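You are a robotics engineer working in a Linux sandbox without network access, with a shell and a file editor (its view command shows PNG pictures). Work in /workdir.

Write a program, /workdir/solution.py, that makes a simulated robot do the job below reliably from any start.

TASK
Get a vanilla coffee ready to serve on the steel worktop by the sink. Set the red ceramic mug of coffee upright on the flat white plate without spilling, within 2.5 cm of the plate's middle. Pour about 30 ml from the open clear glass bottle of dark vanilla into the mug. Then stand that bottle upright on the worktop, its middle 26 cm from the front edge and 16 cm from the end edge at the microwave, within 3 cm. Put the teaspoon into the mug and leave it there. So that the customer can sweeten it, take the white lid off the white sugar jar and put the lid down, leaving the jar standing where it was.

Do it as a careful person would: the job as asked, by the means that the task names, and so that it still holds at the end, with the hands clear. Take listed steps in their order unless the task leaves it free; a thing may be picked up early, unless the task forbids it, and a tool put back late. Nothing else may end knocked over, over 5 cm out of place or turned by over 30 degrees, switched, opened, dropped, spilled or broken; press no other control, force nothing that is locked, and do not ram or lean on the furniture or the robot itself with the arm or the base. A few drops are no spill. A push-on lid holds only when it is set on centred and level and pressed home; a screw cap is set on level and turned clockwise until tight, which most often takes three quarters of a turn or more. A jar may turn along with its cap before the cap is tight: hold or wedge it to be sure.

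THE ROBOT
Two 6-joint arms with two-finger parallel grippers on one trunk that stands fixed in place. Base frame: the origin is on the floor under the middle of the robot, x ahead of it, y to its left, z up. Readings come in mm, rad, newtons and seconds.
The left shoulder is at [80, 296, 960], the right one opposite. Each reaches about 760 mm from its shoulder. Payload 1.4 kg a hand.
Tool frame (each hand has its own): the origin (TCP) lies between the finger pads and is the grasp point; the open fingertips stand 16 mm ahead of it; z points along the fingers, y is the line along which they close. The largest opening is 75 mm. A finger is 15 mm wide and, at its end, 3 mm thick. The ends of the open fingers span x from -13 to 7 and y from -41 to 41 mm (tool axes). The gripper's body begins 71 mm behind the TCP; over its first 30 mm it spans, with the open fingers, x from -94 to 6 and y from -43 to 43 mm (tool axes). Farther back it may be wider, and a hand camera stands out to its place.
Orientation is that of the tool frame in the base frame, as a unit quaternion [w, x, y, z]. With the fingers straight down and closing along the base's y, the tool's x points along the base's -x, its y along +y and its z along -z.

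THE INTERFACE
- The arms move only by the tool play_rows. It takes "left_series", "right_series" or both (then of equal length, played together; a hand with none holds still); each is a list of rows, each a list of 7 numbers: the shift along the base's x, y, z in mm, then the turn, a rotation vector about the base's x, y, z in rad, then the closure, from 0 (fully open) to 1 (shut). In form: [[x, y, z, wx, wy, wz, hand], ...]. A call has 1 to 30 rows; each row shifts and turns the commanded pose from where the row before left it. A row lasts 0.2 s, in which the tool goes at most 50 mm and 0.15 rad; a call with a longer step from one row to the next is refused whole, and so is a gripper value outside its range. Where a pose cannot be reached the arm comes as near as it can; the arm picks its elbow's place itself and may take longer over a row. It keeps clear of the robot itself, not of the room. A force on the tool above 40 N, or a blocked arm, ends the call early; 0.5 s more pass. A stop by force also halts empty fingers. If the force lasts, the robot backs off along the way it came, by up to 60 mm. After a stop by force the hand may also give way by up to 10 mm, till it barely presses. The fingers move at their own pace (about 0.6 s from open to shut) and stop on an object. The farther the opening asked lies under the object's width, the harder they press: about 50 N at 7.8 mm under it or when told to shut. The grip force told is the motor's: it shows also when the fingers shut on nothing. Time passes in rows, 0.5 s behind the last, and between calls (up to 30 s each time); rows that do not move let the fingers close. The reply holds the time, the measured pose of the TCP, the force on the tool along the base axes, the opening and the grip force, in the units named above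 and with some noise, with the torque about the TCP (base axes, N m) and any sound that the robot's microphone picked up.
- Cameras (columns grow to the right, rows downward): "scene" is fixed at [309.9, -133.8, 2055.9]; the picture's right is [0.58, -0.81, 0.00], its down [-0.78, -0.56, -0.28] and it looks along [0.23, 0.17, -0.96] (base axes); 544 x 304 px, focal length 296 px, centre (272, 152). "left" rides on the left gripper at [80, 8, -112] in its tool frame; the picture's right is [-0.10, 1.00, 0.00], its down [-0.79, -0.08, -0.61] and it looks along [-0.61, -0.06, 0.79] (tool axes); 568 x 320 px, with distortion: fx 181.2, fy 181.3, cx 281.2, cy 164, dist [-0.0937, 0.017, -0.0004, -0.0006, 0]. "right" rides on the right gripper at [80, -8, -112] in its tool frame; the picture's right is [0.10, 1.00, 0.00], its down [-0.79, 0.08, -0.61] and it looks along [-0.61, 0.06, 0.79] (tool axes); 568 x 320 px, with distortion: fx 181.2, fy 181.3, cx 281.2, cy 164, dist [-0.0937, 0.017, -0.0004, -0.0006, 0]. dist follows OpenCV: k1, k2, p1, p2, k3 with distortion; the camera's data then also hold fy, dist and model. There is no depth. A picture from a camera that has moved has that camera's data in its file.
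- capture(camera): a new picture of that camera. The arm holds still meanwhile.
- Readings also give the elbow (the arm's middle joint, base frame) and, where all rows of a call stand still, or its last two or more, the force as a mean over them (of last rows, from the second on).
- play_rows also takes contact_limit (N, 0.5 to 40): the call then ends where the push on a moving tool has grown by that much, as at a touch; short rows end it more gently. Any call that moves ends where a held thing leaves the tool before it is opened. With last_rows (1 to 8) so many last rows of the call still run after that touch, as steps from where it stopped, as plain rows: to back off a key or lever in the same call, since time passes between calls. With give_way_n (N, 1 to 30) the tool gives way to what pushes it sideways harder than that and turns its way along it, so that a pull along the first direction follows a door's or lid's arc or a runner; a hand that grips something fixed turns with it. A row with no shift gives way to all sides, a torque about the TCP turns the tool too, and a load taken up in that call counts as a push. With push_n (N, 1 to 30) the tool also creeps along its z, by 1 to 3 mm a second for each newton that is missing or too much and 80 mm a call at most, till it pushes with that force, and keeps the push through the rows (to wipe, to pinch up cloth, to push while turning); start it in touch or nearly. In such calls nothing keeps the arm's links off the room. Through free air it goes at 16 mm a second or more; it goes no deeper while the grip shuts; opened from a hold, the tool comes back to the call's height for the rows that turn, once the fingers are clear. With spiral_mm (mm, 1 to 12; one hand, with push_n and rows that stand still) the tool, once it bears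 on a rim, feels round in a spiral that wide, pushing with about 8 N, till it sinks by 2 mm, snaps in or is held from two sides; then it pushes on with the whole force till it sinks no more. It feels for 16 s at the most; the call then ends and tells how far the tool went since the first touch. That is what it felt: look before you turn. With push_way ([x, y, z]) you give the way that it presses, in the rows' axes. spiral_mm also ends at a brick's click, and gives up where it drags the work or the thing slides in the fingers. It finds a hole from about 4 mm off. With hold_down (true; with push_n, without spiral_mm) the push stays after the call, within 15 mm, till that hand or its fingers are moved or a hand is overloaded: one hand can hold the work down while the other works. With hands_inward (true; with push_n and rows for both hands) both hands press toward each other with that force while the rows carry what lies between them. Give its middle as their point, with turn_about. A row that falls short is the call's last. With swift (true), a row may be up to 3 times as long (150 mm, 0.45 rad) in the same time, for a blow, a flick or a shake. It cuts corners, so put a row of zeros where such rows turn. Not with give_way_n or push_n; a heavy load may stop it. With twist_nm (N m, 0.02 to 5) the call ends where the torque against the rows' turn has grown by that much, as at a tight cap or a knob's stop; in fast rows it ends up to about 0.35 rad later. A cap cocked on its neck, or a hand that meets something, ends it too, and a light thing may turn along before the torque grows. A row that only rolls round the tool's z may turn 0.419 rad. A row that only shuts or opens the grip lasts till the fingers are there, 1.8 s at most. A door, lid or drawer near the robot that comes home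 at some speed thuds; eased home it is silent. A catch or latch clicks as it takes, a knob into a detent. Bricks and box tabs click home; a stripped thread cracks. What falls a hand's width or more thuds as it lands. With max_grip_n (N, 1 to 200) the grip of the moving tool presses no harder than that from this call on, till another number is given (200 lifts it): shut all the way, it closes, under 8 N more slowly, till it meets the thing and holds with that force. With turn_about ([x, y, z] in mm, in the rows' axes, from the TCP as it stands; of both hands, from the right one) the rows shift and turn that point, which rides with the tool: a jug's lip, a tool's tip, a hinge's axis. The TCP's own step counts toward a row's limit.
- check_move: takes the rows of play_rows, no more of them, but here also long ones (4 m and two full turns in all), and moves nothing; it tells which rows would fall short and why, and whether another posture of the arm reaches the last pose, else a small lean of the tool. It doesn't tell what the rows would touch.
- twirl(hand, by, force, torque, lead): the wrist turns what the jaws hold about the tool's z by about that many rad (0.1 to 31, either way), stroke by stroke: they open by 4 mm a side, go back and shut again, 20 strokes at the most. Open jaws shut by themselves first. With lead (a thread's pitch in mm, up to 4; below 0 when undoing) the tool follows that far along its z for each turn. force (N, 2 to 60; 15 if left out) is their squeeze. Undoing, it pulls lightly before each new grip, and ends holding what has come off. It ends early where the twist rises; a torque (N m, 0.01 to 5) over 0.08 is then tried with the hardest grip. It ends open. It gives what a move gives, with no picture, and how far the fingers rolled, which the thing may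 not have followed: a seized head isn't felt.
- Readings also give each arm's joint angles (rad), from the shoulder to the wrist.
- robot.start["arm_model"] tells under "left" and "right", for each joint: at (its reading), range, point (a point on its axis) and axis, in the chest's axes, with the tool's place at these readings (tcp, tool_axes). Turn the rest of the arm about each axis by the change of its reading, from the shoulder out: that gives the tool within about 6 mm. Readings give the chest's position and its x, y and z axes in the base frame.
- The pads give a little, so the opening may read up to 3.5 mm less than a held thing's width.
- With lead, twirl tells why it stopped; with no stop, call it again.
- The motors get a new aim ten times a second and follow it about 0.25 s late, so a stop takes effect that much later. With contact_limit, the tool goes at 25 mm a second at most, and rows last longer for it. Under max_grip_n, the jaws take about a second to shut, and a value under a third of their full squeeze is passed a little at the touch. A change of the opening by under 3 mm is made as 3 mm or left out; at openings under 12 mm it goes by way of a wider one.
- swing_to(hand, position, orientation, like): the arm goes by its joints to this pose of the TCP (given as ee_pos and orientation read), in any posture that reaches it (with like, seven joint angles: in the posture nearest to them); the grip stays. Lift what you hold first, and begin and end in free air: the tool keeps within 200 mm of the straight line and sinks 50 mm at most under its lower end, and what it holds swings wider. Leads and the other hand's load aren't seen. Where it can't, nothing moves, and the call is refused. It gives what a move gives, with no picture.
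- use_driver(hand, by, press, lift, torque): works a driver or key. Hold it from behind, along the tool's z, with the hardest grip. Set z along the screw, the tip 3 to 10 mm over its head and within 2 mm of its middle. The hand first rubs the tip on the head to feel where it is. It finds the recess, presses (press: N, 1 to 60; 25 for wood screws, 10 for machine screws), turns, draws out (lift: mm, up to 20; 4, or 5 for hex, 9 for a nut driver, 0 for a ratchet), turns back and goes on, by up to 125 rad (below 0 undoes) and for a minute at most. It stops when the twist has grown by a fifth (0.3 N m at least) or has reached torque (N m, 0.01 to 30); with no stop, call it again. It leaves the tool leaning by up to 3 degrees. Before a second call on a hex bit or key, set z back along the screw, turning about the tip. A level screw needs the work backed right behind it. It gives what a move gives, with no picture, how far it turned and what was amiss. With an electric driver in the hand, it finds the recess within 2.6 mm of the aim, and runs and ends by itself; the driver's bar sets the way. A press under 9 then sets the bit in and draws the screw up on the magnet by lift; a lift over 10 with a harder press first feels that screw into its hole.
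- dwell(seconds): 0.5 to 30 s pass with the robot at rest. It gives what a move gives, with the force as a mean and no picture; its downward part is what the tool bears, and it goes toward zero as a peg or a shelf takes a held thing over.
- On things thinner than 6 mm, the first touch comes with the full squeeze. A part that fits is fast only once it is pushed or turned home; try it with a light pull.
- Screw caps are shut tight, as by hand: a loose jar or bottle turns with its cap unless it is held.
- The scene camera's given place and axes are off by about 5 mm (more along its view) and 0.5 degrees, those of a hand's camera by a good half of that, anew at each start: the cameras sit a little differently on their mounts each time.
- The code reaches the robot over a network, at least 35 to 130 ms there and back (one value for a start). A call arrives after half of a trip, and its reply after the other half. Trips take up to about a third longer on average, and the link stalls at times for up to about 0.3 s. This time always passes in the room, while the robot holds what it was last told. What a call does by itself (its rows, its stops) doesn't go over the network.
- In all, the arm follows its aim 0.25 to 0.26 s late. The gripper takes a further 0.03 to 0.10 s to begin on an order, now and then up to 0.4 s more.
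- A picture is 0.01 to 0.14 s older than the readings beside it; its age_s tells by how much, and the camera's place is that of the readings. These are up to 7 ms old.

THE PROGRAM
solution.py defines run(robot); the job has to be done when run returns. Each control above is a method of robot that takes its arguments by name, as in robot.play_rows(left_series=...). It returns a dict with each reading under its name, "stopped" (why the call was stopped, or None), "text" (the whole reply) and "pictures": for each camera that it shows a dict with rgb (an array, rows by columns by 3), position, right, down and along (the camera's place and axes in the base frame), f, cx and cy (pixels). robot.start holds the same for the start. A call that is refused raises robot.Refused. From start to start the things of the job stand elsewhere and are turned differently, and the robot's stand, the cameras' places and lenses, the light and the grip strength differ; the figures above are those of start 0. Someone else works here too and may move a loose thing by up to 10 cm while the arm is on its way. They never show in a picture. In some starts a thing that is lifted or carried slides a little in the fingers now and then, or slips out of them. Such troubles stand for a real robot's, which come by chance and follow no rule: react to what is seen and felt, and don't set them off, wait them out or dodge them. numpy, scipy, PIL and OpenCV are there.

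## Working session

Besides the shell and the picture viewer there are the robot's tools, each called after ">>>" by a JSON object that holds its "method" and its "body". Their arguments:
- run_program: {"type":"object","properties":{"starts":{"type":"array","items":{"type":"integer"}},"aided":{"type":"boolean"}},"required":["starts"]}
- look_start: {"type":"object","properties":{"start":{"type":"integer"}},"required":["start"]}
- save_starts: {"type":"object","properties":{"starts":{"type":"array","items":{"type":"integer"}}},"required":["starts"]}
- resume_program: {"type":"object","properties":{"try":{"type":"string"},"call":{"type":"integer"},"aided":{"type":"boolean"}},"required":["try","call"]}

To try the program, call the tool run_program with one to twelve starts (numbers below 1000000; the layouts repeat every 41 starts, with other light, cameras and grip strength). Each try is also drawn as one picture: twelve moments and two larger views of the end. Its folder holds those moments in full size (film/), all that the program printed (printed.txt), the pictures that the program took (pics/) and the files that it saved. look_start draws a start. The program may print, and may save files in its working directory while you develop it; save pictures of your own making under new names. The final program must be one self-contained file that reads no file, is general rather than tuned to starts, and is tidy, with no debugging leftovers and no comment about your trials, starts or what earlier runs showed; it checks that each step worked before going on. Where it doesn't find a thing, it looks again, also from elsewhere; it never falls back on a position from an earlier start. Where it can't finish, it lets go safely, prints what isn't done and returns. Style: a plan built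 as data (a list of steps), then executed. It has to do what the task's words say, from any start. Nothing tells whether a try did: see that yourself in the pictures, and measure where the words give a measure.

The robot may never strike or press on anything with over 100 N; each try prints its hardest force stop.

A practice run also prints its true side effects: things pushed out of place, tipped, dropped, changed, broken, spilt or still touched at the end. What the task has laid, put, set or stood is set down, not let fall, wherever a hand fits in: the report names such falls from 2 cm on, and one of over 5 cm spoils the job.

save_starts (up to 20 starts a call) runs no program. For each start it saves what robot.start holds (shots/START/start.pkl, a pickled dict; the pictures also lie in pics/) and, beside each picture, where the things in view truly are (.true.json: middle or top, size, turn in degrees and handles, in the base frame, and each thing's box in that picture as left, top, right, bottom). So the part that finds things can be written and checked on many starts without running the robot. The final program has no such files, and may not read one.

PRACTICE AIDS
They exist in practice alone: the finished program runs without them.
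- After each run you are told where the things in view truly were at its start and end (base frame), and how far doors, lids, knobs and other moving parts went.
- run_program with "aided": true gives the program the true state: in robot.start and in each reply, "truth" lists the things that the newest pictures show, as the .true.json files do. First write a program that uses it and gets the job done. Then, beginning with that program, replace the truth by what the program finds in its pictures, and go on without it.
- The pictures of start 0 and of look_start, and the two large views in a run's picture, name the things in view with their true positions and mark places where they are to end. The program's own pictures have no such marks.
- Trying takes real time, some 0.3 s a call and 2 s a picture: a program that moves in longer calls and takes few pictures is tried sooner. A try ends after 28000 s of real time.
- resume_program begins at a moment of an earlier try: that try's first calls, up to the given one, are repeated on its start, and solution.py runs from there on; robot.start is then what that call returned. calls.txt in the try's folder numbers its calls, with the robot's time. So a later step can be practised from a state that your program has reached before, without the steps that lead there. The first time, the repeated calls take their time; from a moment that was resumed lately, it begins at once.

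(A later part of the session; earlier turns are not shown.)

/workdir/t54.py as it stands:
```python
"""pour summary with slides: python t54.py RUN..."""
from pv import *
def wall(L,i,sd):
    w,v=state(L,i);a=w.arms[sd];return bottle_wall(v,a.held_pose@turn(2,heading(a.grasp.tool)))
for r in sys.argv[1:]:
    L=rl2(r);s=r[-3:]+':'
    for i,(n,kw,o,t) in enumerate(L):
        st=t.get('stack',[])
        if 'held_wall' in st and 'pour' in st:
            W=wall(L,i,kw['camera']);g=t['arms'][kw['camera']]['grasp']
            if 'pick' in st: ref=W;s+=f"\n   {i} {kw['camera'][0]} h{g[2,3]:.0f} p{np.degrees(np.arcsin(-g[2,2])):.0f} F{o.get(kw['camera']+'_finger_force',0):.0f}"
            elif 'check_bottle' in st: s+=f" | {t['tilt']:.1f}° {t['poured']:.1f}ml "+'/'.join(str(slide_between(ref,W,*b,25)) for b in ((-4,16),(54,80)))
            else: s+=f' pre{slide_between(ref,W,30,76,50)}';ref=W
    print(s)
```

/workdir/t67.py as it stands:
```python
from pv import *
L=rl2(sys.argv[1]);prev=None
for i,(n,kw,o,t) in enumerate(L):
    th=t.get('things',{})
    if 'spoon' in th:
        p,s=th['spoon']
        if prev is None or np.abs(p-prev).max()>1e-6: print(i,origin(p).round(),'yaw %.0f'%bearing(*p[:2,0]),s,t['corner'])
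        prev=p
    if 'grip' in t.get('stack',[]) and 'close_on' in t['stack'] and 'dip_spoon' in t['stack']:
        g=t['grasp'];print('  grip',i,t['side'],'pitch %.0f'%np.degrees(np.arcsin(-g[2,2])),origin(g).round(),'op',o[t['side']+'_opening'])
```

>>> {"method": "run_program", "body": {"starts": [1640,1643,1646,1651,1654,1657,1662,1666,1668,1675,1678,1680]}}

```text
start 1640: the program ran to its end; ended at 336 s after 218 calls; force stops 0; side effects: none; picture: runs/030_start1640/film.png
truly, at the start (base frame, mm): mug middle [494.0, -123.0, 957.0], turned 90.0 degrees; side plate middle [637.0, 115.0, 920.0], turned -99.0 degrees; vanilla bottle middle [742.0, 365.0, 987.0], turned -108.0 degrees; left back counter worktop top [662.0, 123.0, 910.0], turned -90.0 degrees; teaspoon middle [444.0, 26.0, 917.0], turned 35.0 degrees; sugar jar middle [445.0, 156.0, 978.0], turned -84.0 degrees; white sugar lid middle [445.0, 156.0, 1044.0], turned -84.0 degrees; brown vanilla cap middle [500.0, 430.0, 918.0], turned 90.0 degrees; back counter cupboard door middle [401.0, 178.0, 515.0], turned to 0.0 degrees (shut 0.0, open 94.0)
truly, at the end (base frame, mm): mug middle [632.0, 122.0, 964.0], turned 69.0 degrees; side plate middle [637.0, 115.0, 920.0], turned -99.0 degrees; vanilla bottle middle [612.0, 338.0, 987.0], turned -107.0 degrees; left back counter worktop top [662.0, 123.0, 910.0], turned -90.0 degrees; teaspoon middle [637.0, 113.0, 983.0], turned -148.0 degrees; sugar jar middle [448.0, 157.0, 978.0], turned -78.0 degrees; white sugar lid middle [428.0, 285.0, 925.0], turned -11.0 degrees; brown vanilla cap middle [500.0, 430.0, 918.0], turned 90.0 degrees
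truly, parts that move: back counter cupboard door turns from 0 (shut) to 94 (open) degrees: 0 at the start, 0 to 0 on the way, 0 at the end; microwave power dial turns from 0 (shut) to 180 (open) degrees: 180 at the start, 180 to 180 on the way, 180 at the end; washing-up liquid pump slides from 0 (shut) to 14 (open) mm: -0 at the start, -0 to -0 on the way, -0 at the end; microwave timer dial turns from 0 (shut) to 300 (open) degrees: 0 at the start, 0 to 0 on the way, 0 at the end
All is done.
calls 219 real 958 cpu 46

start 1643: the program ran to its end; ended at 427 s after 252 calls; force stops 0; side effects: none; picture: runs/030_start1643/film.png
truly, at the start (base frame, mm): mug middle [562.0, -299.0, 957.0], turned 90.0 degrees; side plate middle [657.0, -40.0, 920.0], turned 90.0 degrees; vanilla bottle middle [778.0, 281.0, 987.0], turned -95.0 degrees; left back counter worktop top [662.0, 23.0, 910.0], turned -90.0 degrees; teaspoon middle [393.0, -164.0, 917.0], turned -53.0 degrees; sugar jar middle [597.0, 152.0, 978.0], turned -42.0 degrees; brown vanilla cap middle [500.0, 330.0, 918.0], turned 90.0 degrees; white sugar lid middle [597.0, 152.0, 1044.0], turned -42.0 degrees; microwave timer dial middle [530.0, 547.0, 948.0], turned to 0.0 degrees (shut 0.0, open 300.0); back counter cupboard door middle [401.0, 78.0, 515.0], turned to 0.0 degrees (shut 0.0, open 94.0)
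truly, at the end (base frame, mm): mug middle [653.0, -28.0, 964.0], turned 51.0 degrees; side plate middle [657.0, -40.0, 920.0], turned 90.0 degrees; vanilla bottle middle [614.0, 242.0, 987.0], turned -111.0 degrees; left back counter worktop top [662.0, 23.0, 910.0], turned -90.0 degrees; teaspoon middle [660.0, -30.0, 987.0], turned -153.0 degrees; sugar jar middle [599.0, 152.0, 978.0], turned -37.0 degrees; white sugar lid middle [434.0, 215.0, 925.0], turned 90.0 degrees; brown vanilla cap middle [500.0, 330.0, 918.0], turned 90.0 degrees; microwave power dial middle [530.0, 547.0, 1045.0], turned to 180.0 degrees (shut 0.0, open 180.0); microwave timer dial middle [530.0, 547.0, 948.0], turned to 0.0 degrees (shut 0.0, open 300.0)
truly, parts that move: microwave timer dial turns from 0 (shut) to 300 (open) degrees: 0 at the start, 0 to 0 on the way, 0 at the end; back counter cupboard door turns from 0 (shut) to 94 (open) degrees: 0 at the start, 0 to 0 on the way, 0 at the end; microwave power dial turns from 0 (shut) to 180 (open) degrees: 180 at the start, 180 to 180 on the way, 180 at the end; washing-up liquid pump slides from 0 (shut) to 14 (open) mm: -0 at the start, -0 to -0 on the way, -0 at the end; tap spout turns from 0 (shut) to 60 (open) degrees: 0 at the start, 0 to 0 on the way, 0 at the end; microwave door turns from 0 (shut) to 100 (open) degrees: 0 at the start, 0 to 0 on the way, 0 at the end
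All is done.
calls 253 real 1300 cpu 50

start 1646: the program ran to its end; ended at 628 s after 373 calls; force stops 0; side effects: none; picture: runs/030_start1646/film.png
truly, at the start (base frame, mm): mug middle [679.0, -395.0, 957.0], turned 90.0 degrees; side plate middle [580.0, -212.0, 920.0], turned 90.0 degrees; vanilla bottle middle [749.0, 91.0, 987.0], turned 138.0 degrees; left back counter worktop top [662.0, -178.0, 910.0], turned -90.0 degrees; teaspoon middle [402.0, -156.0, 917.0], turned 146.0 degrees; sugar jar middle [435.0, 44.0, 978.0], turned -62.0 degrees; brown vanilla cap middle [500.0, 130.0, 918.0], turned 90.0 degrees; microwave power dial middle [530.0, 346.0, 1045.0], turned to 180.0 degrees (shut 0.0, open 180.0); white sugar lid middle [435.0, 44.0, 1044.0], turned -62.0 degrees; microwave door middle [558.0, 576.0, 992.0], turned to 0.0 degrees (shut 0.0, open 100.0); back counter cupboard door middle [401.0, -122.0, 515.0], turned to 0.0 degrees (shut 0.0, open 94.0)
truly, at the end (base frame, mm): mug middle [585.0, -202.0, 964.0], turned 113.0 degrees; side plate middle [580.0, -212.0, 920.0], turned 90.0 degrees; vanilla bottle middle [620.0, 47.0, 987.0], turned 117.0 degrees; left back counter worktop top [662.0, -178.0, 910.0], turned -90.0 degrees; teaspoon middle [607.0, -216.0, 984.0], turned -164.0 degrees; sugar jar middle [435.0, 46.0, 978.0], turned -62.0 degrees; microwave power dial middle [530.0, 346.0, 1045.0], turned to 180.0 degrees (shut 0.0, open 180.0); microwave timer dial middle [530.0, 346.0, 948.0], turned to 0.0 degrees (shut 0.0, open 300.0); white sugar lid middle [438.0, -99.0, 925.0], turned 4.0 degrees; brown vanilla cap middle [500.0, 130.0, 918.0], turned 90.0 degrees
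truly, parts that move: microwave power dial turns from 0 (shut) to 180 (open) degrees: 180 at the start, 180 to 180 on the way, 180 at the end; microwave door turns from 0 (shut) to 100 (open) degrees: 0 at the start, 0 to 0 on the way, 0 at the end; back counter cupboard door turns from 0 (shut) to 94 (open) degrees: 0 at the start, 0 to 0 on the way, 0 at the end; microwave timer dial turns from 0 (shut) to 300 (open) degrees: 0 at the start, 0 to 0 on the way, 0 at the end; washing-up liquid pump slides from 0 (shut) to 14 (open) mm: -0 at the start, -0 to -0 on the way, -0 at the end
Trouble (pour 30 ml of vanilla into the mug): the bottle has slid in the fingers
Trouble (pour 30 ml of vanilla into the mug): nothing more arrives in the mug; the bottle may have turned in the fingers
Trouble (pour 30 ml of vanilla into the mug): the bottle has slid in the fingers
All is done.
calls 374 real 1853 cpu 92

start 1651: the program ran to its end; ended at 617 s after 385 calls; force stops 0; side effects: none; picture: runs/030_start1651/film.png
truly, at the start (base frame, mm): mug middle [651.0, -304.0, 957.0], turned 90.0 degrees; side plate middle [561.0, -45.0, 920.0], turned 85.0 degrees; vanilla bottle middle [683.0, 111.0, 987.0], turned -48.0 degrees; left back counter worktop top [662.0, 23.0, 910.0], turned -90.0 degrees; teaspoon middle [408.0, -70.0, 917.0], turned 101.0 degrees; sugar jar middle [493.0, 114.0, 978.0], turned -103.0 degrees; brown vanilla cap middle [500.0, 330.0, 918.0], turned 90.0 degrees; white sugar lid middle [493.0, 114.0, 1044.0], turned -103.0 degrees; microwave timer dial middle [530.0, 547.0, 948.0], turned to 0.0 degrees (shut 0.0, open 300.0); microwave power dial middle [530.0, 547.0, 1045.0], turned to 180.0 degrees (shut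 0.0, open 180.0); back counter cupboard door middle [401.0, 78.0, 515.0], turned to 0.0 degrees (shut 0.0, open 94.0)
truly, at the end (base frame, mm): mug middle [559.0, -35.0, 964.0], turned 126.0 degrees; side plate middle [561.0, -45.0, 920.0], turned 85.0 degrees; vanilla bottle middle [607.0, 235.0, 987.0], turned 31.0 degrees; left back counter worktop top [662.0, 23.0, 910.0], turned -90.0 degrees; teaspoon middle [580.0, -38.0, 984.0], turned -143.0 degrees; sugar jar middle [492.0, 116.0, 978.0], turned -102.0 degrees; white sugar lid middle [444.0, 217.0, 925.0], turned 17.0 degrees; brown vanilla cap middle [500.0, 330.0, 918.0], turned 90.0 degrees; microwave power dial middle [530.0, 547.0, 1045.0], turned to 180.0 degrees (shut 0.0, open 180.0); microwave timer dial middle [530.0, 547.0, 948.0], turned to 0.0 degrees (shut 0.0, open 300.0)
truly, parts that move: microwave timer dial turns from 0 (shut) to 300 (open) degrees: 0 at the start, 0 to 0 on the way, 0 at the end; microwave power dial turns from 0 (shut) to 180 (open) degrees: 180 at the start, 180 to 180 on the way, 180 at the end; back counter cupboard door turns from 0 (shut) to 94 (open) degrees: 0 at the start, 0 to 0 on the way, 0 at the end; washing-up liquid pump slides from 0 (shut) to 14 (open) mm: -0 at the start, -0 to -0 on the way, -0 at the end; tap spout turns from 0 (shut) to 60 (open) degrees: 0 at the start, 0 to 0 on the way, 0 at the end
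Trouble (pour 30 ml of vanilla into the mug): the bottle has slid in the fingers
Trouble (put the teaspoon into the mug): the fingers have missed the spoon
Trouble (put the teaspoon into the mug): the spoon had to be drawn into the open
Trouble (put the teaspoon into the mug): the spoon had to be drawn into the open
All is done.
calls 386 real 1842 cpu 119

start 1654: the program ran to its end; ended at 323 s after 213 calls; force stops 0; side effects: none; picture: runs/030_start1654/film.png
truly, at the start (base frame, mm): mug middle [497.0, -276.0, 957.0], turned 90.0 degrees; side plate middle [527.0, -73.0, 920.0], turned 168.0 degrees; vanilla bottle middle [662.0, 236.0, 987.0], turned 23.0 degrees; left back counter worktop top [612.0, 73.0, 910.0], turned -90.0 degrees; teaspoon middle [344.0, -212.0, 917.0], turned 122.0 degrees; sugar jar middle [468.0, 150.0, 978.0], turned 43.0 degrees; brown vanilla cap middle [450.0, 380.0, 918.0], turned 90.0 degrees; white sugar lid middle [468.0, 150.0, 1044.0], turned 43.0 degrees; microwave power dial middle [480.0, 596.0, 1045.0], turned to 180.0 degrees (shut 0.0, open 180.0); microwave timer dial middle [480.0, 596.0, 948.0], turned to 0.0 degrees (shut 0.0, open 300.0)
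truly, at the end (base frame, mm): mug middle [527.0, -63.0, 964.0], turned 113.0 degrees; side plate middle [527.0, -73.0, 920.0], turned 168.0 degrees; vanilla bottle middle [560.0, 287.0, 987.0], turned 37.0 degrees; left back counter worktop top [612.0, 73.0, 910.0], turned -90.0 degrees; teaspoon middle [551.0, -69.0, 986.0], turned -144.0 degrees; sugar jar middle [470.0, 153.0, 978.0], turned 44.0 degrees; white sugar lid middle [375.0, 237.0, 925.0], turned 171.0 degrees; brown vanilla cap middle [450.0, 380.0, 918.0], turned 90.0 degrees; microwave power dial middle [480.0, 596.0, 1045.0], turned to 180.0 degrees (shut 0.0, open 180.0); microwave timer dial middle [480.0, 596.0, 948.0], turned to 0.0 degrees (shut 0.0, open 300.0)
truly, parts that move: microwave power dial turns from 0 (shut) to 180 (open) degrees: 180 at the start, 180 to 180 on the way, 180 at the end; microwave timer dial turns from 0 (shut) to 300 (open) degrees: 0 at the start, 0 to 0 on the way, 0 at the end; washing-up liquid pump slides from 0 (shut) to 14 (open) mm: -0 at the start, -0 to -0 on the way, -0 at the end; tap spout turns from 0 (shut) to 60 (open) degrees: 0 at the start, 0 to 0 on the way, 0 at the end
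All is done.
calls 214 real 983 cpu 43

start 1657: the program ran to its end; ended at 418 s after 267 calls; force stops 0; side effects: none; picture: runs/030_start1657/film.png
truly, at the start (base frame, mm): mug middle [691.0, -415.0, 957.0], turned 90.0 degrees; side plate middle [597.0, -229.0, 920.0], turned -172.0 degrees; vanilla bottle middle [657.0, 64.0, 987.0], turned -114.0 degrees; left back counter worktop top [662.0, -77.0, 910.0], turned -90.0 degrees; teaspoon middle [435.0, -330.0, 917.0], turned 107.0 degrees; sugar jar middle [403.0, -115.0, 978.0], turned -159.0 degrees; brown vanilla cap middle [500.0, 230.0, 918.0], turned 90.0 degrees; white sugar lid middle [403.0, -115.0, 1044.0], turned -159.0 degrees; microwave timer dial middle [530.0, 446.0, 948.0], turned to 0.0 degrees (shut 0.0, open 300.0); back counter cupboard door middle [401.0, -22.0, 515.0], turned to 0.0 degrees (shut 0.0, open 94.0)
truly, at the end (base frame, mm): mug middle [603.0, -220.0, 964.0], turned 125.0 degrees; side plate middle [597.0, -229.0, 920.0], turned -172.0 degrees; vanilla bottle middle [614.0, 146.0, 987.0], turned -116.0 degrees; left back counter worktop top [662.0, -77.0, 910.0], turned -90.0 degrees; teaspoon middle [628.0, -235.0, 984.0], turned 177.0 degrees; sugar jar middle [406.0, -117.0, 978.0], turned -161.0 degrees; microwave power dial middle [530.0, 446.0, 1045.0], turned to 180.0 degrees (shut 0.0, open 180.0); brown vanilla cap middle [500.0, 230.0, 918.0], turned 90.0 degrees; microwave timer dial middle [530.0, 446.0, 948.0], turned to 0.0 degrees (shut 0.0, open 300.0); white sugar lid middle [433.0, 60.0, 925.0], turned 154.0 degrees
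truly, parts that move: microwave timer dial turns from 0 (shut) to 300 (open) degrees: 0 at the start, 0 to 0 on the way, 0 at the end; back counter cupboard door turns from 0 (shut) to 94 (open) degrees: 0 at the start, 0 to 0 on the way, 0 at the end; microwave power dial turns from 0 (shut) to 180 (open) degrees: 180 at the start, 180 to 180 on the way, 180 at the end; washing-up liquid pump slides from 0 (shut) to 14 (open) mm: -0 at the start, -0 to -0 on the way, -0 at the end; tap spout turns from 0 (shut) to 60 (open) degrees: 0 at the start, 0 to 0 on the way, 0 at the end
Trouble (pour 30 ml of vanilla into the mug): the bottle has slid in the fingers
All is done.
calls 268 real 1266 cpu 58

start 1662: the program ran to its end; ended at 674 s after 430 calls; force stops 0; side effects: none; picture: runs/030_start1662/film.png
truly, at the start (base frame, mm): mug middle [512.0, -252.0, 957.0], turned 90.0 degrees; side plate middle [530.0, -58.0, 920.0], turned 90.0 degrees; vanilla bottle middle [618.0, 257.0, 987.0], turned 75.0 degrees; left back counter worktop top [612.0, -27.0, 910.0], turned -90.0 degrees; teaspoon middle [385.0, -225.0, 917.0], turned -96.0 degrees; sugar jar middle [392.0, 162.0, 978.0], turned 179.0 degrees; white sugar lid middle [392.0, 162.0, 1044.0], turned 179.0 degrees; brown vanilla cap middle [450.0, 280.0, 918.0], turned 90.0 degrees; microwave power dial middle [480.0, 497.0, 1045.0], turned to 180.0 degrees (shut 0.0, open 180.0); microwave timer dial middle [480.0, 497.0, 948.0], turned to 0.0 degrees (shut 0.0, open 300.0)
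truly, at the end (base frame, mm): mug middle [519.0, -52.0, 964.0], turned 122.0 degrees; side plate middle [530.0, -58.0, 920.0], turned 90.0 degrees; vanilla bottle middle [556.0, 192.0, 987.0], turned 30.0 degrees; left back counter worktop top [612.0, -27.0, 910.0], turned -90.0 degrees; teaspoon middle [542.0, -56.0, 985.0], turned -148.0 degrees; sugar jar middle [392.0, 163.0, 978.0], turned -178.0 degrees; microwave power dial middle [480.0, 497.0, 1045.0], turned to 180.0 degrees (shut 0.0, open 180.0); brown vanilla cap middle [450.0, 280.0, 918.0], turned 90.0 degrees; microwave timer dial middle [480.0, 497.0, 948.0], turned to 0.0 degrees (shut 0.0, open 300.0); white sugar lid middle [394.0, 51.0, 925.0], turned -88.0 degrees
truly, parts that move: microwave power dial turns from 0 (shut) to 180 (open) degrees: 180 at the start, 180 to 180 on the way, 180 at the end; microwave timer dial turns from 0 (shut) to 300 (open) degrees: 0 at the start, 0 to 0 on the way, 0 at the end; washing-up liquid pump slides from 0 (shut) to 14 (open) mm: -0 at the start, -0 to -0 on the way, -0 at the end
Trouble (set the mug on the plate): the mug has slid in the fingers
Trouble (set the mug on the plate): the mug has slid in the fingers
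Trouble (pour 30 ml of vanilla into the mug): nothing more arrives in the mug; the bottle may have turned in the fingers
Trouble (pour 30 ml of vanilla into the mug): the bottle has slid in the fingers
All is done.
calls 431 real 2062 cpu 116

start 1666: the program ran to its end; ended at 325 s after 212 calls; force stops 0; side effects: none; picture: runs/030_start1666/film.png
truly, at the start (base frame, mm): mug middle [600.0, -300.0, 957.0], turned 90.0 degrees; side plate middle [545.0, -55.0, 920.0], turned 177.0 degrees; vanilla bottle middle [541.0, 99.0, 987.0], turned -137.0 degrees; left back counter worktop top [612.0, -27.0, 910.0], turned -90.0 degrees; teaspoon middle [362.0, -230.0, 917.0], turned -168.0 degrees; sugar jar middle [379.0, 154.0, 978.0], turned 41.0 degrees; white sugar lid middle [379.0, 154.0, 1044.0], turned 41.0 degrees; brown vanilla cap middle [450.0, 280.0, 918.0], turned 90.0 degrees; microwave power dial middle [480.0, 497.0, 1045.0], turned to 180.0 degrees (shut 0.0, open 180.0); microwave timer dial middle [480.0, 497.0, 948.0], turned to 0.0 degrees (shut 0.0, open 300.0)
truly, at the end (base frame, mm): mug middle [536.0, -55.0, 964.0], turned 131.0 degrees; side plate middle [545.0, -55.0, 920.0], turned 177.0 degrees; vanilla bottle middle [563.0, 199.0, 987.0], turned -106.0 degrees; left back counter worktop top [612.0, -27.0, 910.0], turned -90.0 degrees; teaspoon middle [557.0, -61.0, 982.0], turned -150.0 degrees; sugar jar middle [379.0, 154.0, 978.0], turned 41.0 degrees; brown vanilla cap middle [450.0, 280.0, 918.0], turned 90.0 degrees; microwave power dial middle [480.0, 497.0, 1045.0], turned to 180.0 degrees (shut 0.0, open 180.0); microwave timer dial middle [480.0, 497.0, 948.0], turned to 0.0 degrees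 (shut 0.0, open 300.0); white sugar lid middle [398.0, 21.0, 925.0], turned 123.0 degrees
truly, parts that move: microwave power dial turns from 0 (shut) to 180 (open) degrees: 180 at the start, 180 to 180 on the way, 180 at the end; microwave timer dial turns from 0 (shut) to 300 (open) degrees: 0 at the start, 0 to 0 on the way, 0 at the end; washing-up liquid pump slides from 0 (shut) to 14 (open) mm: -0 at the start, -0 to -0 on the way, -0 at the end
All is done.
calls 213 real 1009 cpu 44

start 1668: the program ran to its end; ended at 492 s after 308 calls; force stops 0; side effects: none; picture: runs/030_start1668/film.png
truly, at the start (base frame, mm): mug middle [536.0, -250.0, 957.0], turned 90.0 degrees; side plate middle [530.0, -5.0, 920.0], turned 90.0 degrees; vanilla bottle middle [624.0, 274.0, 987.0], turned -4.0 degrees; left back counter worktop top [612.0, 23.0, 910.0], turned -90.0 degrees; teaspoon middle [393.0, -193.0, 917.0], turned 88.0 degrees; sugar jar middle [395.0, 240.0, 978.0], turned -111.0 degrees; white sugar lid middle [395.0, 240.0, 1044.0], turned -111.0 degrees; brown vanilla cap middle [450.0, 330.0, 918.0], turned 90.0 degrees; microwave power dial middle [480.0, 547.0, 1045.0], turned to 180.0 degrees (shut 0.0, open 180.0); microwave timer dial middle [480.0, 547.0, 948.0], turned to 0.0 degrees (shut 0.0, open 300.0)
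truly, at the end (base frame, mm): mug middle [522.0, 2.0, 964.0], turned 124.0 degrees; side plate middle [530.0, -5.0, 920.0], turned 90.0 degrees; vanilla bottle middle [562.0, 233.0, 987.0], turned -45.0 degrees; left back counter worktop top [612.0, 23.0, 910.0], turned -90.0 degrees; teaspoon middle [552.0, 0.0, 988.0], turned -152.0 degrees; sugar jar middle [395.0, 245.0, 978.0], turned -117.0 degrees; brown vanilla cap middle [451.0, 330.0, 918.0], turned 90.0 degrees; microwave power dial middle [480.0, 547.0, 1045.0], turned to 180.0 degrees (shut 0.0, open 180.0); white sugar lid middle [475.0, 162.0, 925.0], turned -14.0 degrees; microwave timer dial middle [480.0, 547.0, 948.0], turned to 0.0 degrees (shut 0.0, open 300.0)
truly, parts that move: microwave power dial turns from 0 (shut) to 180 (open) degrees: 180 at the start, 180 to 180 on the way, 180 at the end; microwave timer dial turns from 0 (shut) to 300 (open) degrees: 0 at the start, 0 to 0 on the way, 0 at the end; washing-up liquid pump slides from 0 (shut) to 14 (open) mm: -0 at the start, -0 to -0 on the way, -0 at the end; microwave door turns from 0 (shut) to 100 (open) degrees: 0 at the start, 0 to 0 on the way, 0 at the end
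Trouble (pour 30 ml of vanilla into the mug): the bottle has slid in the fingers
All is done.
calls 309 real 1476 cpu 92

start 1675: the program ran to its end; ended at 381 s after 243 calls; force stops 0; side effects: none; picture: runs/030_start1675/film.png
truly, at the start (base frame, mm): mug middle [645.0, -270.0, 957.0], turned 90.0 degrees; side plate middle [530.0, -62.0, 920.0], turned 90.0 degrees; vanilla bottle middle [708.0, 183.0, 987.0], turned -28.0 degrees; left back counter worktop top [612.0, 73.0, 910.0], turned -90.0 degrees; teaspoon middle [363.0, -223.0, 917.0], turned 21.0 degrees; sugar jar middle [508.0, 168.0, 978.0], turned -145.0 degrees; brown vanilla cap middle [450.0, 380.0, 918.0], turned 90.0 degrees; white sugar lid middle [508.0, 168.0, 1044.0], turned -145.0 degrees; microwave power dial middle [480.0, 596.0, 1045.0], turned to 180.0 degrees (shut 0.0, open 180.0); microwave timer dial middle [480.0, 596.0, 948.0], turned to 0.0 degrees (shut 0.0, open 300.0)
truly, at the end (base frame, mm): mug middle [530.0, -51.0, 964.0], turned 121.0 degrees; side plate middle [530.0, -62.0, 920.0], turned 90.0 degrees; vanilla bottle middle [562.0, 284.0, 987.0], turned 0.0 degrees; left back counter worktop top [612.0, 73.0, 910.0], turned -90.0 degrees; teaspoon middle [558.0, -61.0, 986.0], turned -147.0 degrees; sugar jar middle [514.0, 169.0, 978.0], turned -147.0 degrees; white sugar lid middle [396.0, 234.0, 925.0], turned -19.0 degrees; brown vanilla cap middle [450.0, 380.0, 918.0], turned 90.0 degrees; microwave power dial middle [480.0, 596.0, 1045.0], turned to 180.0 degrees (shut 0.0, open 180.0); microwave timer dial middle [480.0, 596.0, 948.0], turned to 0.0 degrees (shut 0.0, open 300.0)
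truly, parts that move: microwave power dial turns from 0 (shut) to 180 (open) degrees: 180 at the start, 180 to 180 on the way, 180 at the end; microwave timer dial turns from 0 (shut) to 300 (open) degrees: 0 at the start, 0 to 0 on the way, 0 at the end; tap spout turns from 0 (shut) to 60 (open) degrees: 0 at the start, 0 to 0 on the way, 0 at the end; washing-up liquid pump slides from 0 (shut) to 14 (open) mm: -0 at the start, -0 to -0 on the way, -0 at the end; tap lever turns from 0 (shut) to 40 (open) degrees: -0 at the start, -0 to -0 on the way, -0 at the end
All is done.
calls 244 real 1107 cpu 52

start 1678: the program ran to its end; ended at 459 s after 316 calls; force stops 0; side effects: none; picture: runs/030_start1678/film.png
truly, at the start (base frame, mm): mug middle [478.0, -103.0, 957.0], turned 90.0 degrees; side plate middle [618.0, 110.0, 920.0], turned 90.0 degrees; vanilla bottle middle [804.0, 303.0, 987.0], turned 37.0 degrees; left back counter worktop top [612.0, 173.0, 910.0], turned -90.0 degrees; teaspoon middle [360.0, 119.0, 917.0], turned -148.0 degrees; sugar jar middle [428.0, 214.0, 978.0], turned 4.0 degrees; white sugar lid middle [428.0, 214.0, 1044.0], turned 4.0 degrees; brown vanilla cap middle [450.0, 480.0, 918.0], turned 90.0 degrees; microwave power dial middle [480.0, 696.0, 1045.0], turned to 180.0 degrees (shut 0.0, open 180.0); microwave timer dial middle [480.0, 696.0, 948.0], turned to 0.0 degrees (shut 0.0, open 300.0)
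truly, at the end (base frame, mm): mug middle [620.0, 113.0, 964.0], turned 118.0 degrees; side plate middle [618.0, 110.0, 920.0], turned 90.0 degrees; vanilla bottle middle [562.0, 391.0, 987.0], turned 45.0 degrees; left back counter worktop top [612.0, 173.0, 910.0], turned -90.0 degrees; teaspoon middle [643.0, 91.0, 983.0], turned -176.0 degrees; sugar jar middle [428.0, 213.0, 978.0], turned 0.0 degrees; white sugar lid middle [414.0, 334.0, 925.0], turned 74.0 degrees; brown vanilla cap middle [450.0, 480.0, 918.0], turned 90.0 degrees
truly, parts that move: microwave power dial turns from 0 (shut) to 180 (open) degrees: 180 at the start, 180 to 180 on the way, 180 at the end; microwave timer dial turns from 0 (shut) to 300 (open) degrees: 0 at the start, 0 to 0 on the way, 0 at the end; washing-up liquid pump slides from 0 (shut) to 14 (open) mm: -0 at the start, -0 to -0 on the way, -0 at the end; tap spout turns from 0 (shut) to 60 (open) degrees: 0 at the start, 0 to 0 on the way, 0 at the end; back counter cupboard door turns from 0 (shut) to 94 (open) degrees: 0 at the start, 0 to 0 on the way, 0 at the end
Trouble (put the teaspoon into the mug): the left arm was stopped: stopped in row 7 (left hand): the held thing left the tool; the commanded pose is now the measured one
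All is done.
calls 317 real 1362 cpu 72

start 1680: the program ran to its end; ended at 311 s after 211 calls; force stops 0; side effects: none; picture: runs/030_start1680/film.png
truly, at the start (base frame, mm): mug middle [633.0, -239.0, 957.0], turned 90.0 degrees; side plate middle [618.0, -40.0, 920.0], turned 90.0 degrees; vanilla bottle middle [638.0, 240.0, 987.0], turned 119.0 degrees; left back counter worktop top [612.0, 23.0, 910.0], turned -90.0 degrees; teaspoon middle [353.0, -160.0, 917.0], turned -174.0 degrees; sugar jar middle [400.0, 176.0, 978.0], turned -86.0 degrees; white sugar lid middle [400.0, 176.0, 1044.0], turned -86.0 degrees; brown vanilla cap middle [450.0, 330.0, 918.0], turned 90.0 degrees; microwave power dial middle [480.0, 547.0, 1045.0], turned to 180.0 degrees (shut 0.0, open 180.0); microwave timer dial middle [480.0, 547.0, 948.0], turned to 0.0 degrees (shut 0.0, open 300.0)
truly, at the end (base frame, mm): mug middle [611.0, -33.0, 964.0], turned 121.0 degrees; side plate middle [618.0, -40.0, 920.0], turned 90.0 degrees; vanilla bottle middle [560.0, 232.0, 987.0], turned 74.0 degrees; left back counter worktop top [612.0, 23.0, 910.0], turned -90.0 degrees; teaspoon middle [634.0, -40.0, 984.0], turned -151.0 degrees; sugar jar middle [399.0, 175.0, 978.0], turned -88.0 degrees; brown vanilla cap middle [450.0, 330.0, 918.0], turned 90.0 degrees; microwave power dial middle [480.0, 547.0, 1045.0], turned to 180.0 degrees (shut 0.0, open 180.0); microwave timer dial middle [480.0, 547.0, 948.0], turned to 0.0 degrees (shut 0.0, open 300.0); white sugar lid middle [391.0, 5.0, 925.0], turned -60.0 degrees
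truly, parts that move: microwave power dial turns from 0 (shut) to 180 (open) degrees: 180 at the start, 180 to 180 on the way, 180 at the end; microwave timer dial turns from 0 (shut) to 300 (open) degrees: 0 at the start, 0 to 0 on the way, 0 at the end; washing-up liquid pump slides from 0 (shut) to 14 (open) mm: -0 at the start, -0 to -0 on the way, -0 at the end; tap spout turns from 0 (shut) to 60 (open) degrees: 0 at the start, 0 to 0 on the way, 0 at the end
All is done.
calls 212 real 1018 cpu 40
```

```bash
cd /workdir && python t54.py 030_start1640 030_start1643 030_start1646 030_start1651 030_start1654 030_start1657 030_start1662 030_start1666 030_start1668 030_start1675 030_start1678 030_start1680 2>&1 | cut -c1-220; python t67.py 030_start1651 | cut -c1-200; head -20 t55.py; head -30 t35.py
```

```text
640:
   67 l h65 p22 F0 pre-1 | 94.0° 12.9ml 0/0 | 96.2° 26.9ml 1/1
643:
   63 l h75 p17 F0 pre1 | 94.0° 4.3ml 1/0 | 96.2° 14.4ml 0/0 | 98.5° 26.3ml 0/0
646:
   67 l h83 p13 F0
   90 r h65 p22 F0 pre-1 | 91.0° 4.3ml 1/1 | 93.2° 4.7ml 6/3
   158 r h65 p22 F0 pre0 | 91.0° 8.1ml 0/0 | 93.2° 9.3ml 3/2
   219 r h65 p22 F0 pre0 | 94.0° 19.4ml 0/0 | 95.3° 22.4ml 1/0 | 96.0° 25.7ml 2/1 | 96.5° 29.0ml 8/5
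651:
   65 l h75 p17 F0 pre3 | 97.0° 6.8ml 1/5
   129 l h58 p28 F0 pre0 | 94.0° 9.3ml -1/-1 | 97.0° 21.1ml 0/0 | 98.0° 28.3ml -1/0
654:
   61 l h75 p17 F0 pre-1 | 91.0° 7.8ml 2/2 | 93.2° 21.1ml 1/1 | 94.2° 29.4ml 1/1
657:
   65 r h65 p22 F0 pre0 | 91.0° 2.3ml 8/8
   123 r h65 p22 F0 pre0 | 91.0° 5.6ml -1/0 | 93.2° 16.8ml -1/0 | 95.1° 26.7ml 0/0
662:
   86 l h75 p17 F0 pre1 | 91.0° 2.1ml 0/0 | 94.0° 14.3ml 0/-1 | 96.2° 24.3ml 1/-2 | 96.8° 24.3ml 1/-2
   173 r h65 p22 F0 pre0 | 95.2° 24.3ml 3/5
   244 r h65 p22 F0 pre0 | 97.2° 25.3ml 1/2 | 98.2° 30.1ml 1/2
666:
   67 r h65 p22 F0 pre-1 | 94.0° 6.8ml 1/1 | 96.2° 19.0ml 1/1 | 97.6° 28.0ml 1/0
668:
   60 l h65 p22 F0 pre0 | 94.0° 13.3ml 6/5
   125 r h65 p22 F0 pre0 | 95.2° 18.7ml 0/-1 | 96.7° 27.0ml -1/-2
675:
   64 l h65 p22 F0 pre0 | 82.0° 1.8ml 0/1 | 94.0° 11.8ml 0/0 | 96.2° 25.1ml 0/0 | 96.8° 33.4ml 0/0
678:
   64 l h89 p10 F0 pre1 | 91.0° 4.1ml 0/-1 | 93.2° 14.3ml 0/0 | 95.5° 25.8ml 0/0 | 96.0° 32.7ml 0/-1
680:
   66 l h65 p22 F0 pre0 | 91.0° 6.1ml -1/-1 | 93.2° 15.0ml 0/0 | 95.4° 25.8ml 0/0 | 95.9° 32.0ml -1/-1
16 [390. -22. 910.] yaw 100 True [342. 398.]
201 [390. -23. 910.] yaw 101 True [344. 398.]
  grip 211 right pitch 90 [-86.   0.  16.] op 0.0
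220 [430.  16. 910.] yaw 97 True [344. 398.]
233 [430.  20. 910.] yaw 99 True [344. 398.]
  grip 243 right pitch 42 [-4.  4. 16.] op 0.0
244 [398. -12. 908.] yaw 99 False [344. 398.]
252 [402. -10. 910.] yaw 125 True [344. 398.]
265 [398.  -7. 910.] yaw 126 True [342. 398.]
  grip 278 right pitch 60 [-2. -1. 17.] op 0.0
279 [363. -35. 908.] yaw 126 False [342. 398.]
287 [368. -28. 908.] yaw 130 True [342. 398.]
300 [368. -27. 910.] yaw 129 True [342. 398.]
  grip 312 right pitch 70 [-89.   0.  17.] op 6.8
324 [558. -52. 942.] yaw -150 False [342. 398.]
"""held bottle at every pick and at the last check: python t55.py RUN..."""
from pv import *
rows=[]
for r in sys.argv[1:]:
    L=rl2(r);ims=[]
    ix=[i for i,e in enumerate(L) if 'held_wall' in e[3].get('stack',[])]
    ix=[i for i in ix if 'pick' in L[i][3]['stack'] or i==ix[-1] or 'pick' in L[ix[ix.index(i)+1]][3]['stack'] and L[i][3]['poured']>26]
    for i in ix[:8]:
        w,v=state(L,i);a=w.arms[v.camera.name];P=a.held_pose@turn(2,heading(a.grasp.tool))
        u,h=np.meshgrid(np.arange(-27,27,.33),np.arange(75,-8,-.33));f=np.sqrt(np.maximum(23.5**2-u**2,0))
        im=sampled(v.rgb,*v.project(placed(inv(v.pose)@P,columns(-f,-u,h))));im=np.clip(255*(im/np.percentile(im,99))**.6,0,255).astype(np.uint8).copy()
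        for z in range(0,80,10): cv2.line(im,(0,int((75-z)/.33)),(14,int((75-z)/.33)),(0,255,0))
        cv2.putText(im,'%s %d %.0fml'%(r[-3:],i,L[i][3]['poured']),(2,12),0,.45,(255,0,0));ims.append(im)
    rows.append(np.hstack(ims+[0*ims[0]]*(8-len(ims))))
cv2.imwrite('v/a.png',np.vstack(rows)[...,::-1])
"""bottle crops, rectified, all hand views: python t35.py RUN maxdist"""
from pv import *
def crops(L,maxd,most=6):
    c={0:[],1:[]}
    for i,(n,kw,o,t) in enumerate(L):
        if n=='capture' and kw['camera']!='scene':
            th=t.get('things',{})
            if 'bottle' not in th:
                if i<16: th=L[16][3]['things']
                else: continue
            p=np.array(o['pictures'][kw['camera']]['position']);b=origin(th['bottle'][0]);d=norm(p-b-[0,0,30])
            if d<maxd: (t['poured']==0 or t['poured']>26) and c[int(t['poured']>10)].append((d+(p[2]-TOP),i))
    rows=[]
    for k in (0,1):
        ims=[]
        for d,i in sorted(c[k]):
            if i<16: L[i][3].update({q:L[16][3][q] for q in('things','errors','corner')})
            w,v=state(L,i);th=w.things['bottle'];st=w.sight(th,v)
            if st is None: continue
            P=shift(*st)@th.pose;eye=origin(inv(P)@v.pose);a=bearing(*eye[:2])
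            u,h=np.meshgrid(np.arange(-32,32,.33),np.arange(90,-8,-.33));f=np.sqrt(np.maximum(23.5**2-u**2,0))
            pts=placed(inv(v.pose)@P@turn(2,a),columns(f,u,h))
            im=sampled(v.rgb,*v.project(pts));im=np.clip(255*(im/np.percentile(im,99))**.7,0,255).astype(np.uint8).copy()
            for z in range(0,90,10): cv2.line(im,(0,int((90-z)/.33)),(14,int((90-z)/.33)),(0,255,0))
            cv2.putText(im,'%d %s el%.0f'%(i,'after %.0f'%L[-1][3]['poured'] if k else '',bearing(norm(eye[:2]),eye[2]-20)),(2,12),0,.45,(255,255,0));ims.append(im)
            if len(ims)==most: break
        ims+=[np.zeros((297,194,3),np.uint8)]*(most-len(ims))
        rows.append(np.hstack(ims))
    return np.hstack(rows)
if __name__=='__main__':
```

View /workdir/runs/030_start1651/film.png

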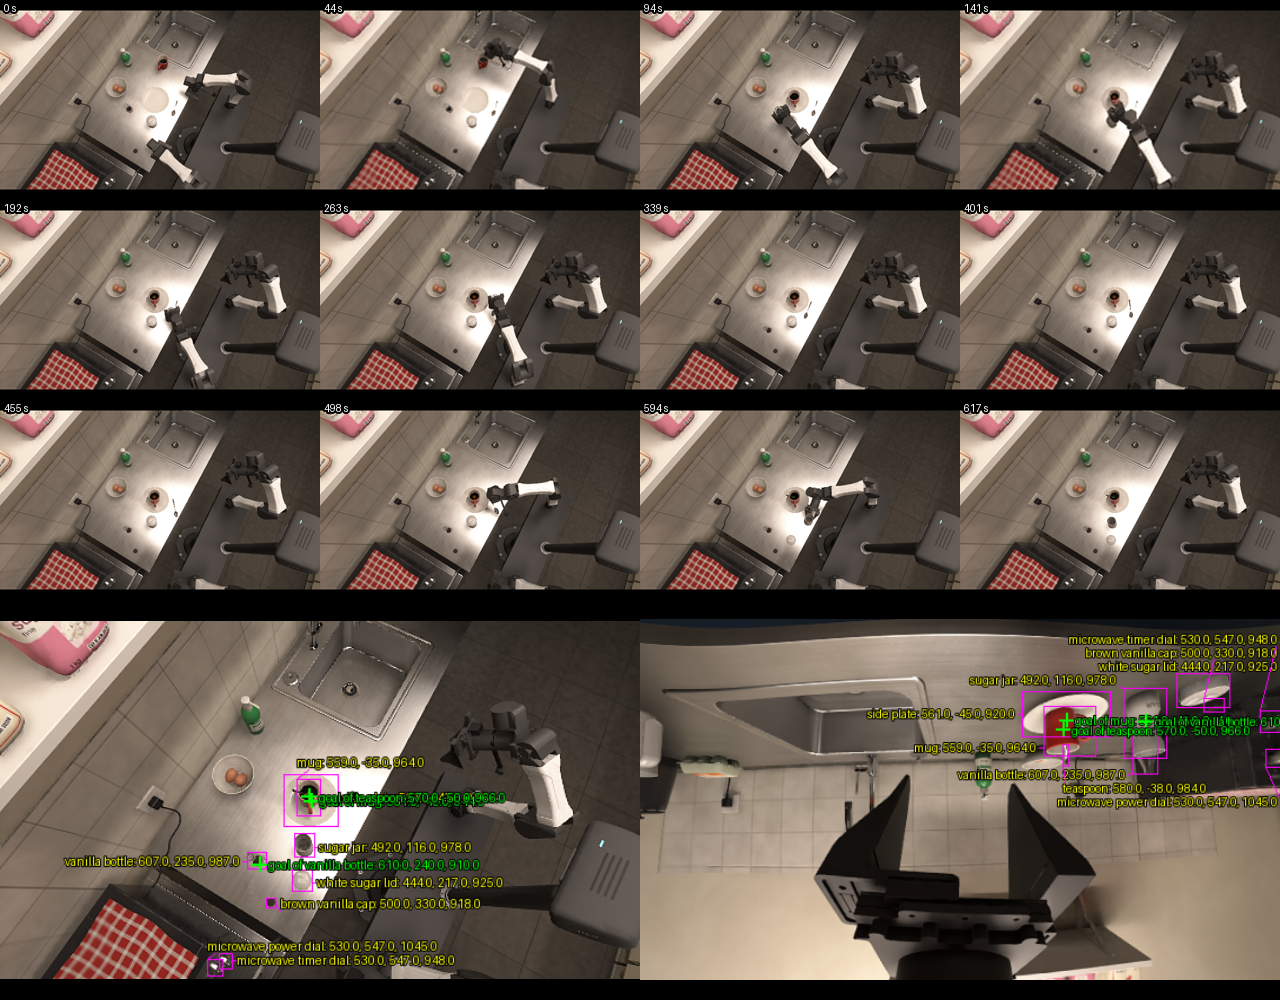

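```bash
cd /workdir && python t55.py 030_start1646 030_start1662 030_start1657 030_start1668 030_start1651 && python -c "
import cv2; im=cv2.imread('v/a.png'); print(im.shape); cv2.imwrite('v/a.png', im[:, :164*5])"
```

```text
(1260, 1312, 3)
```

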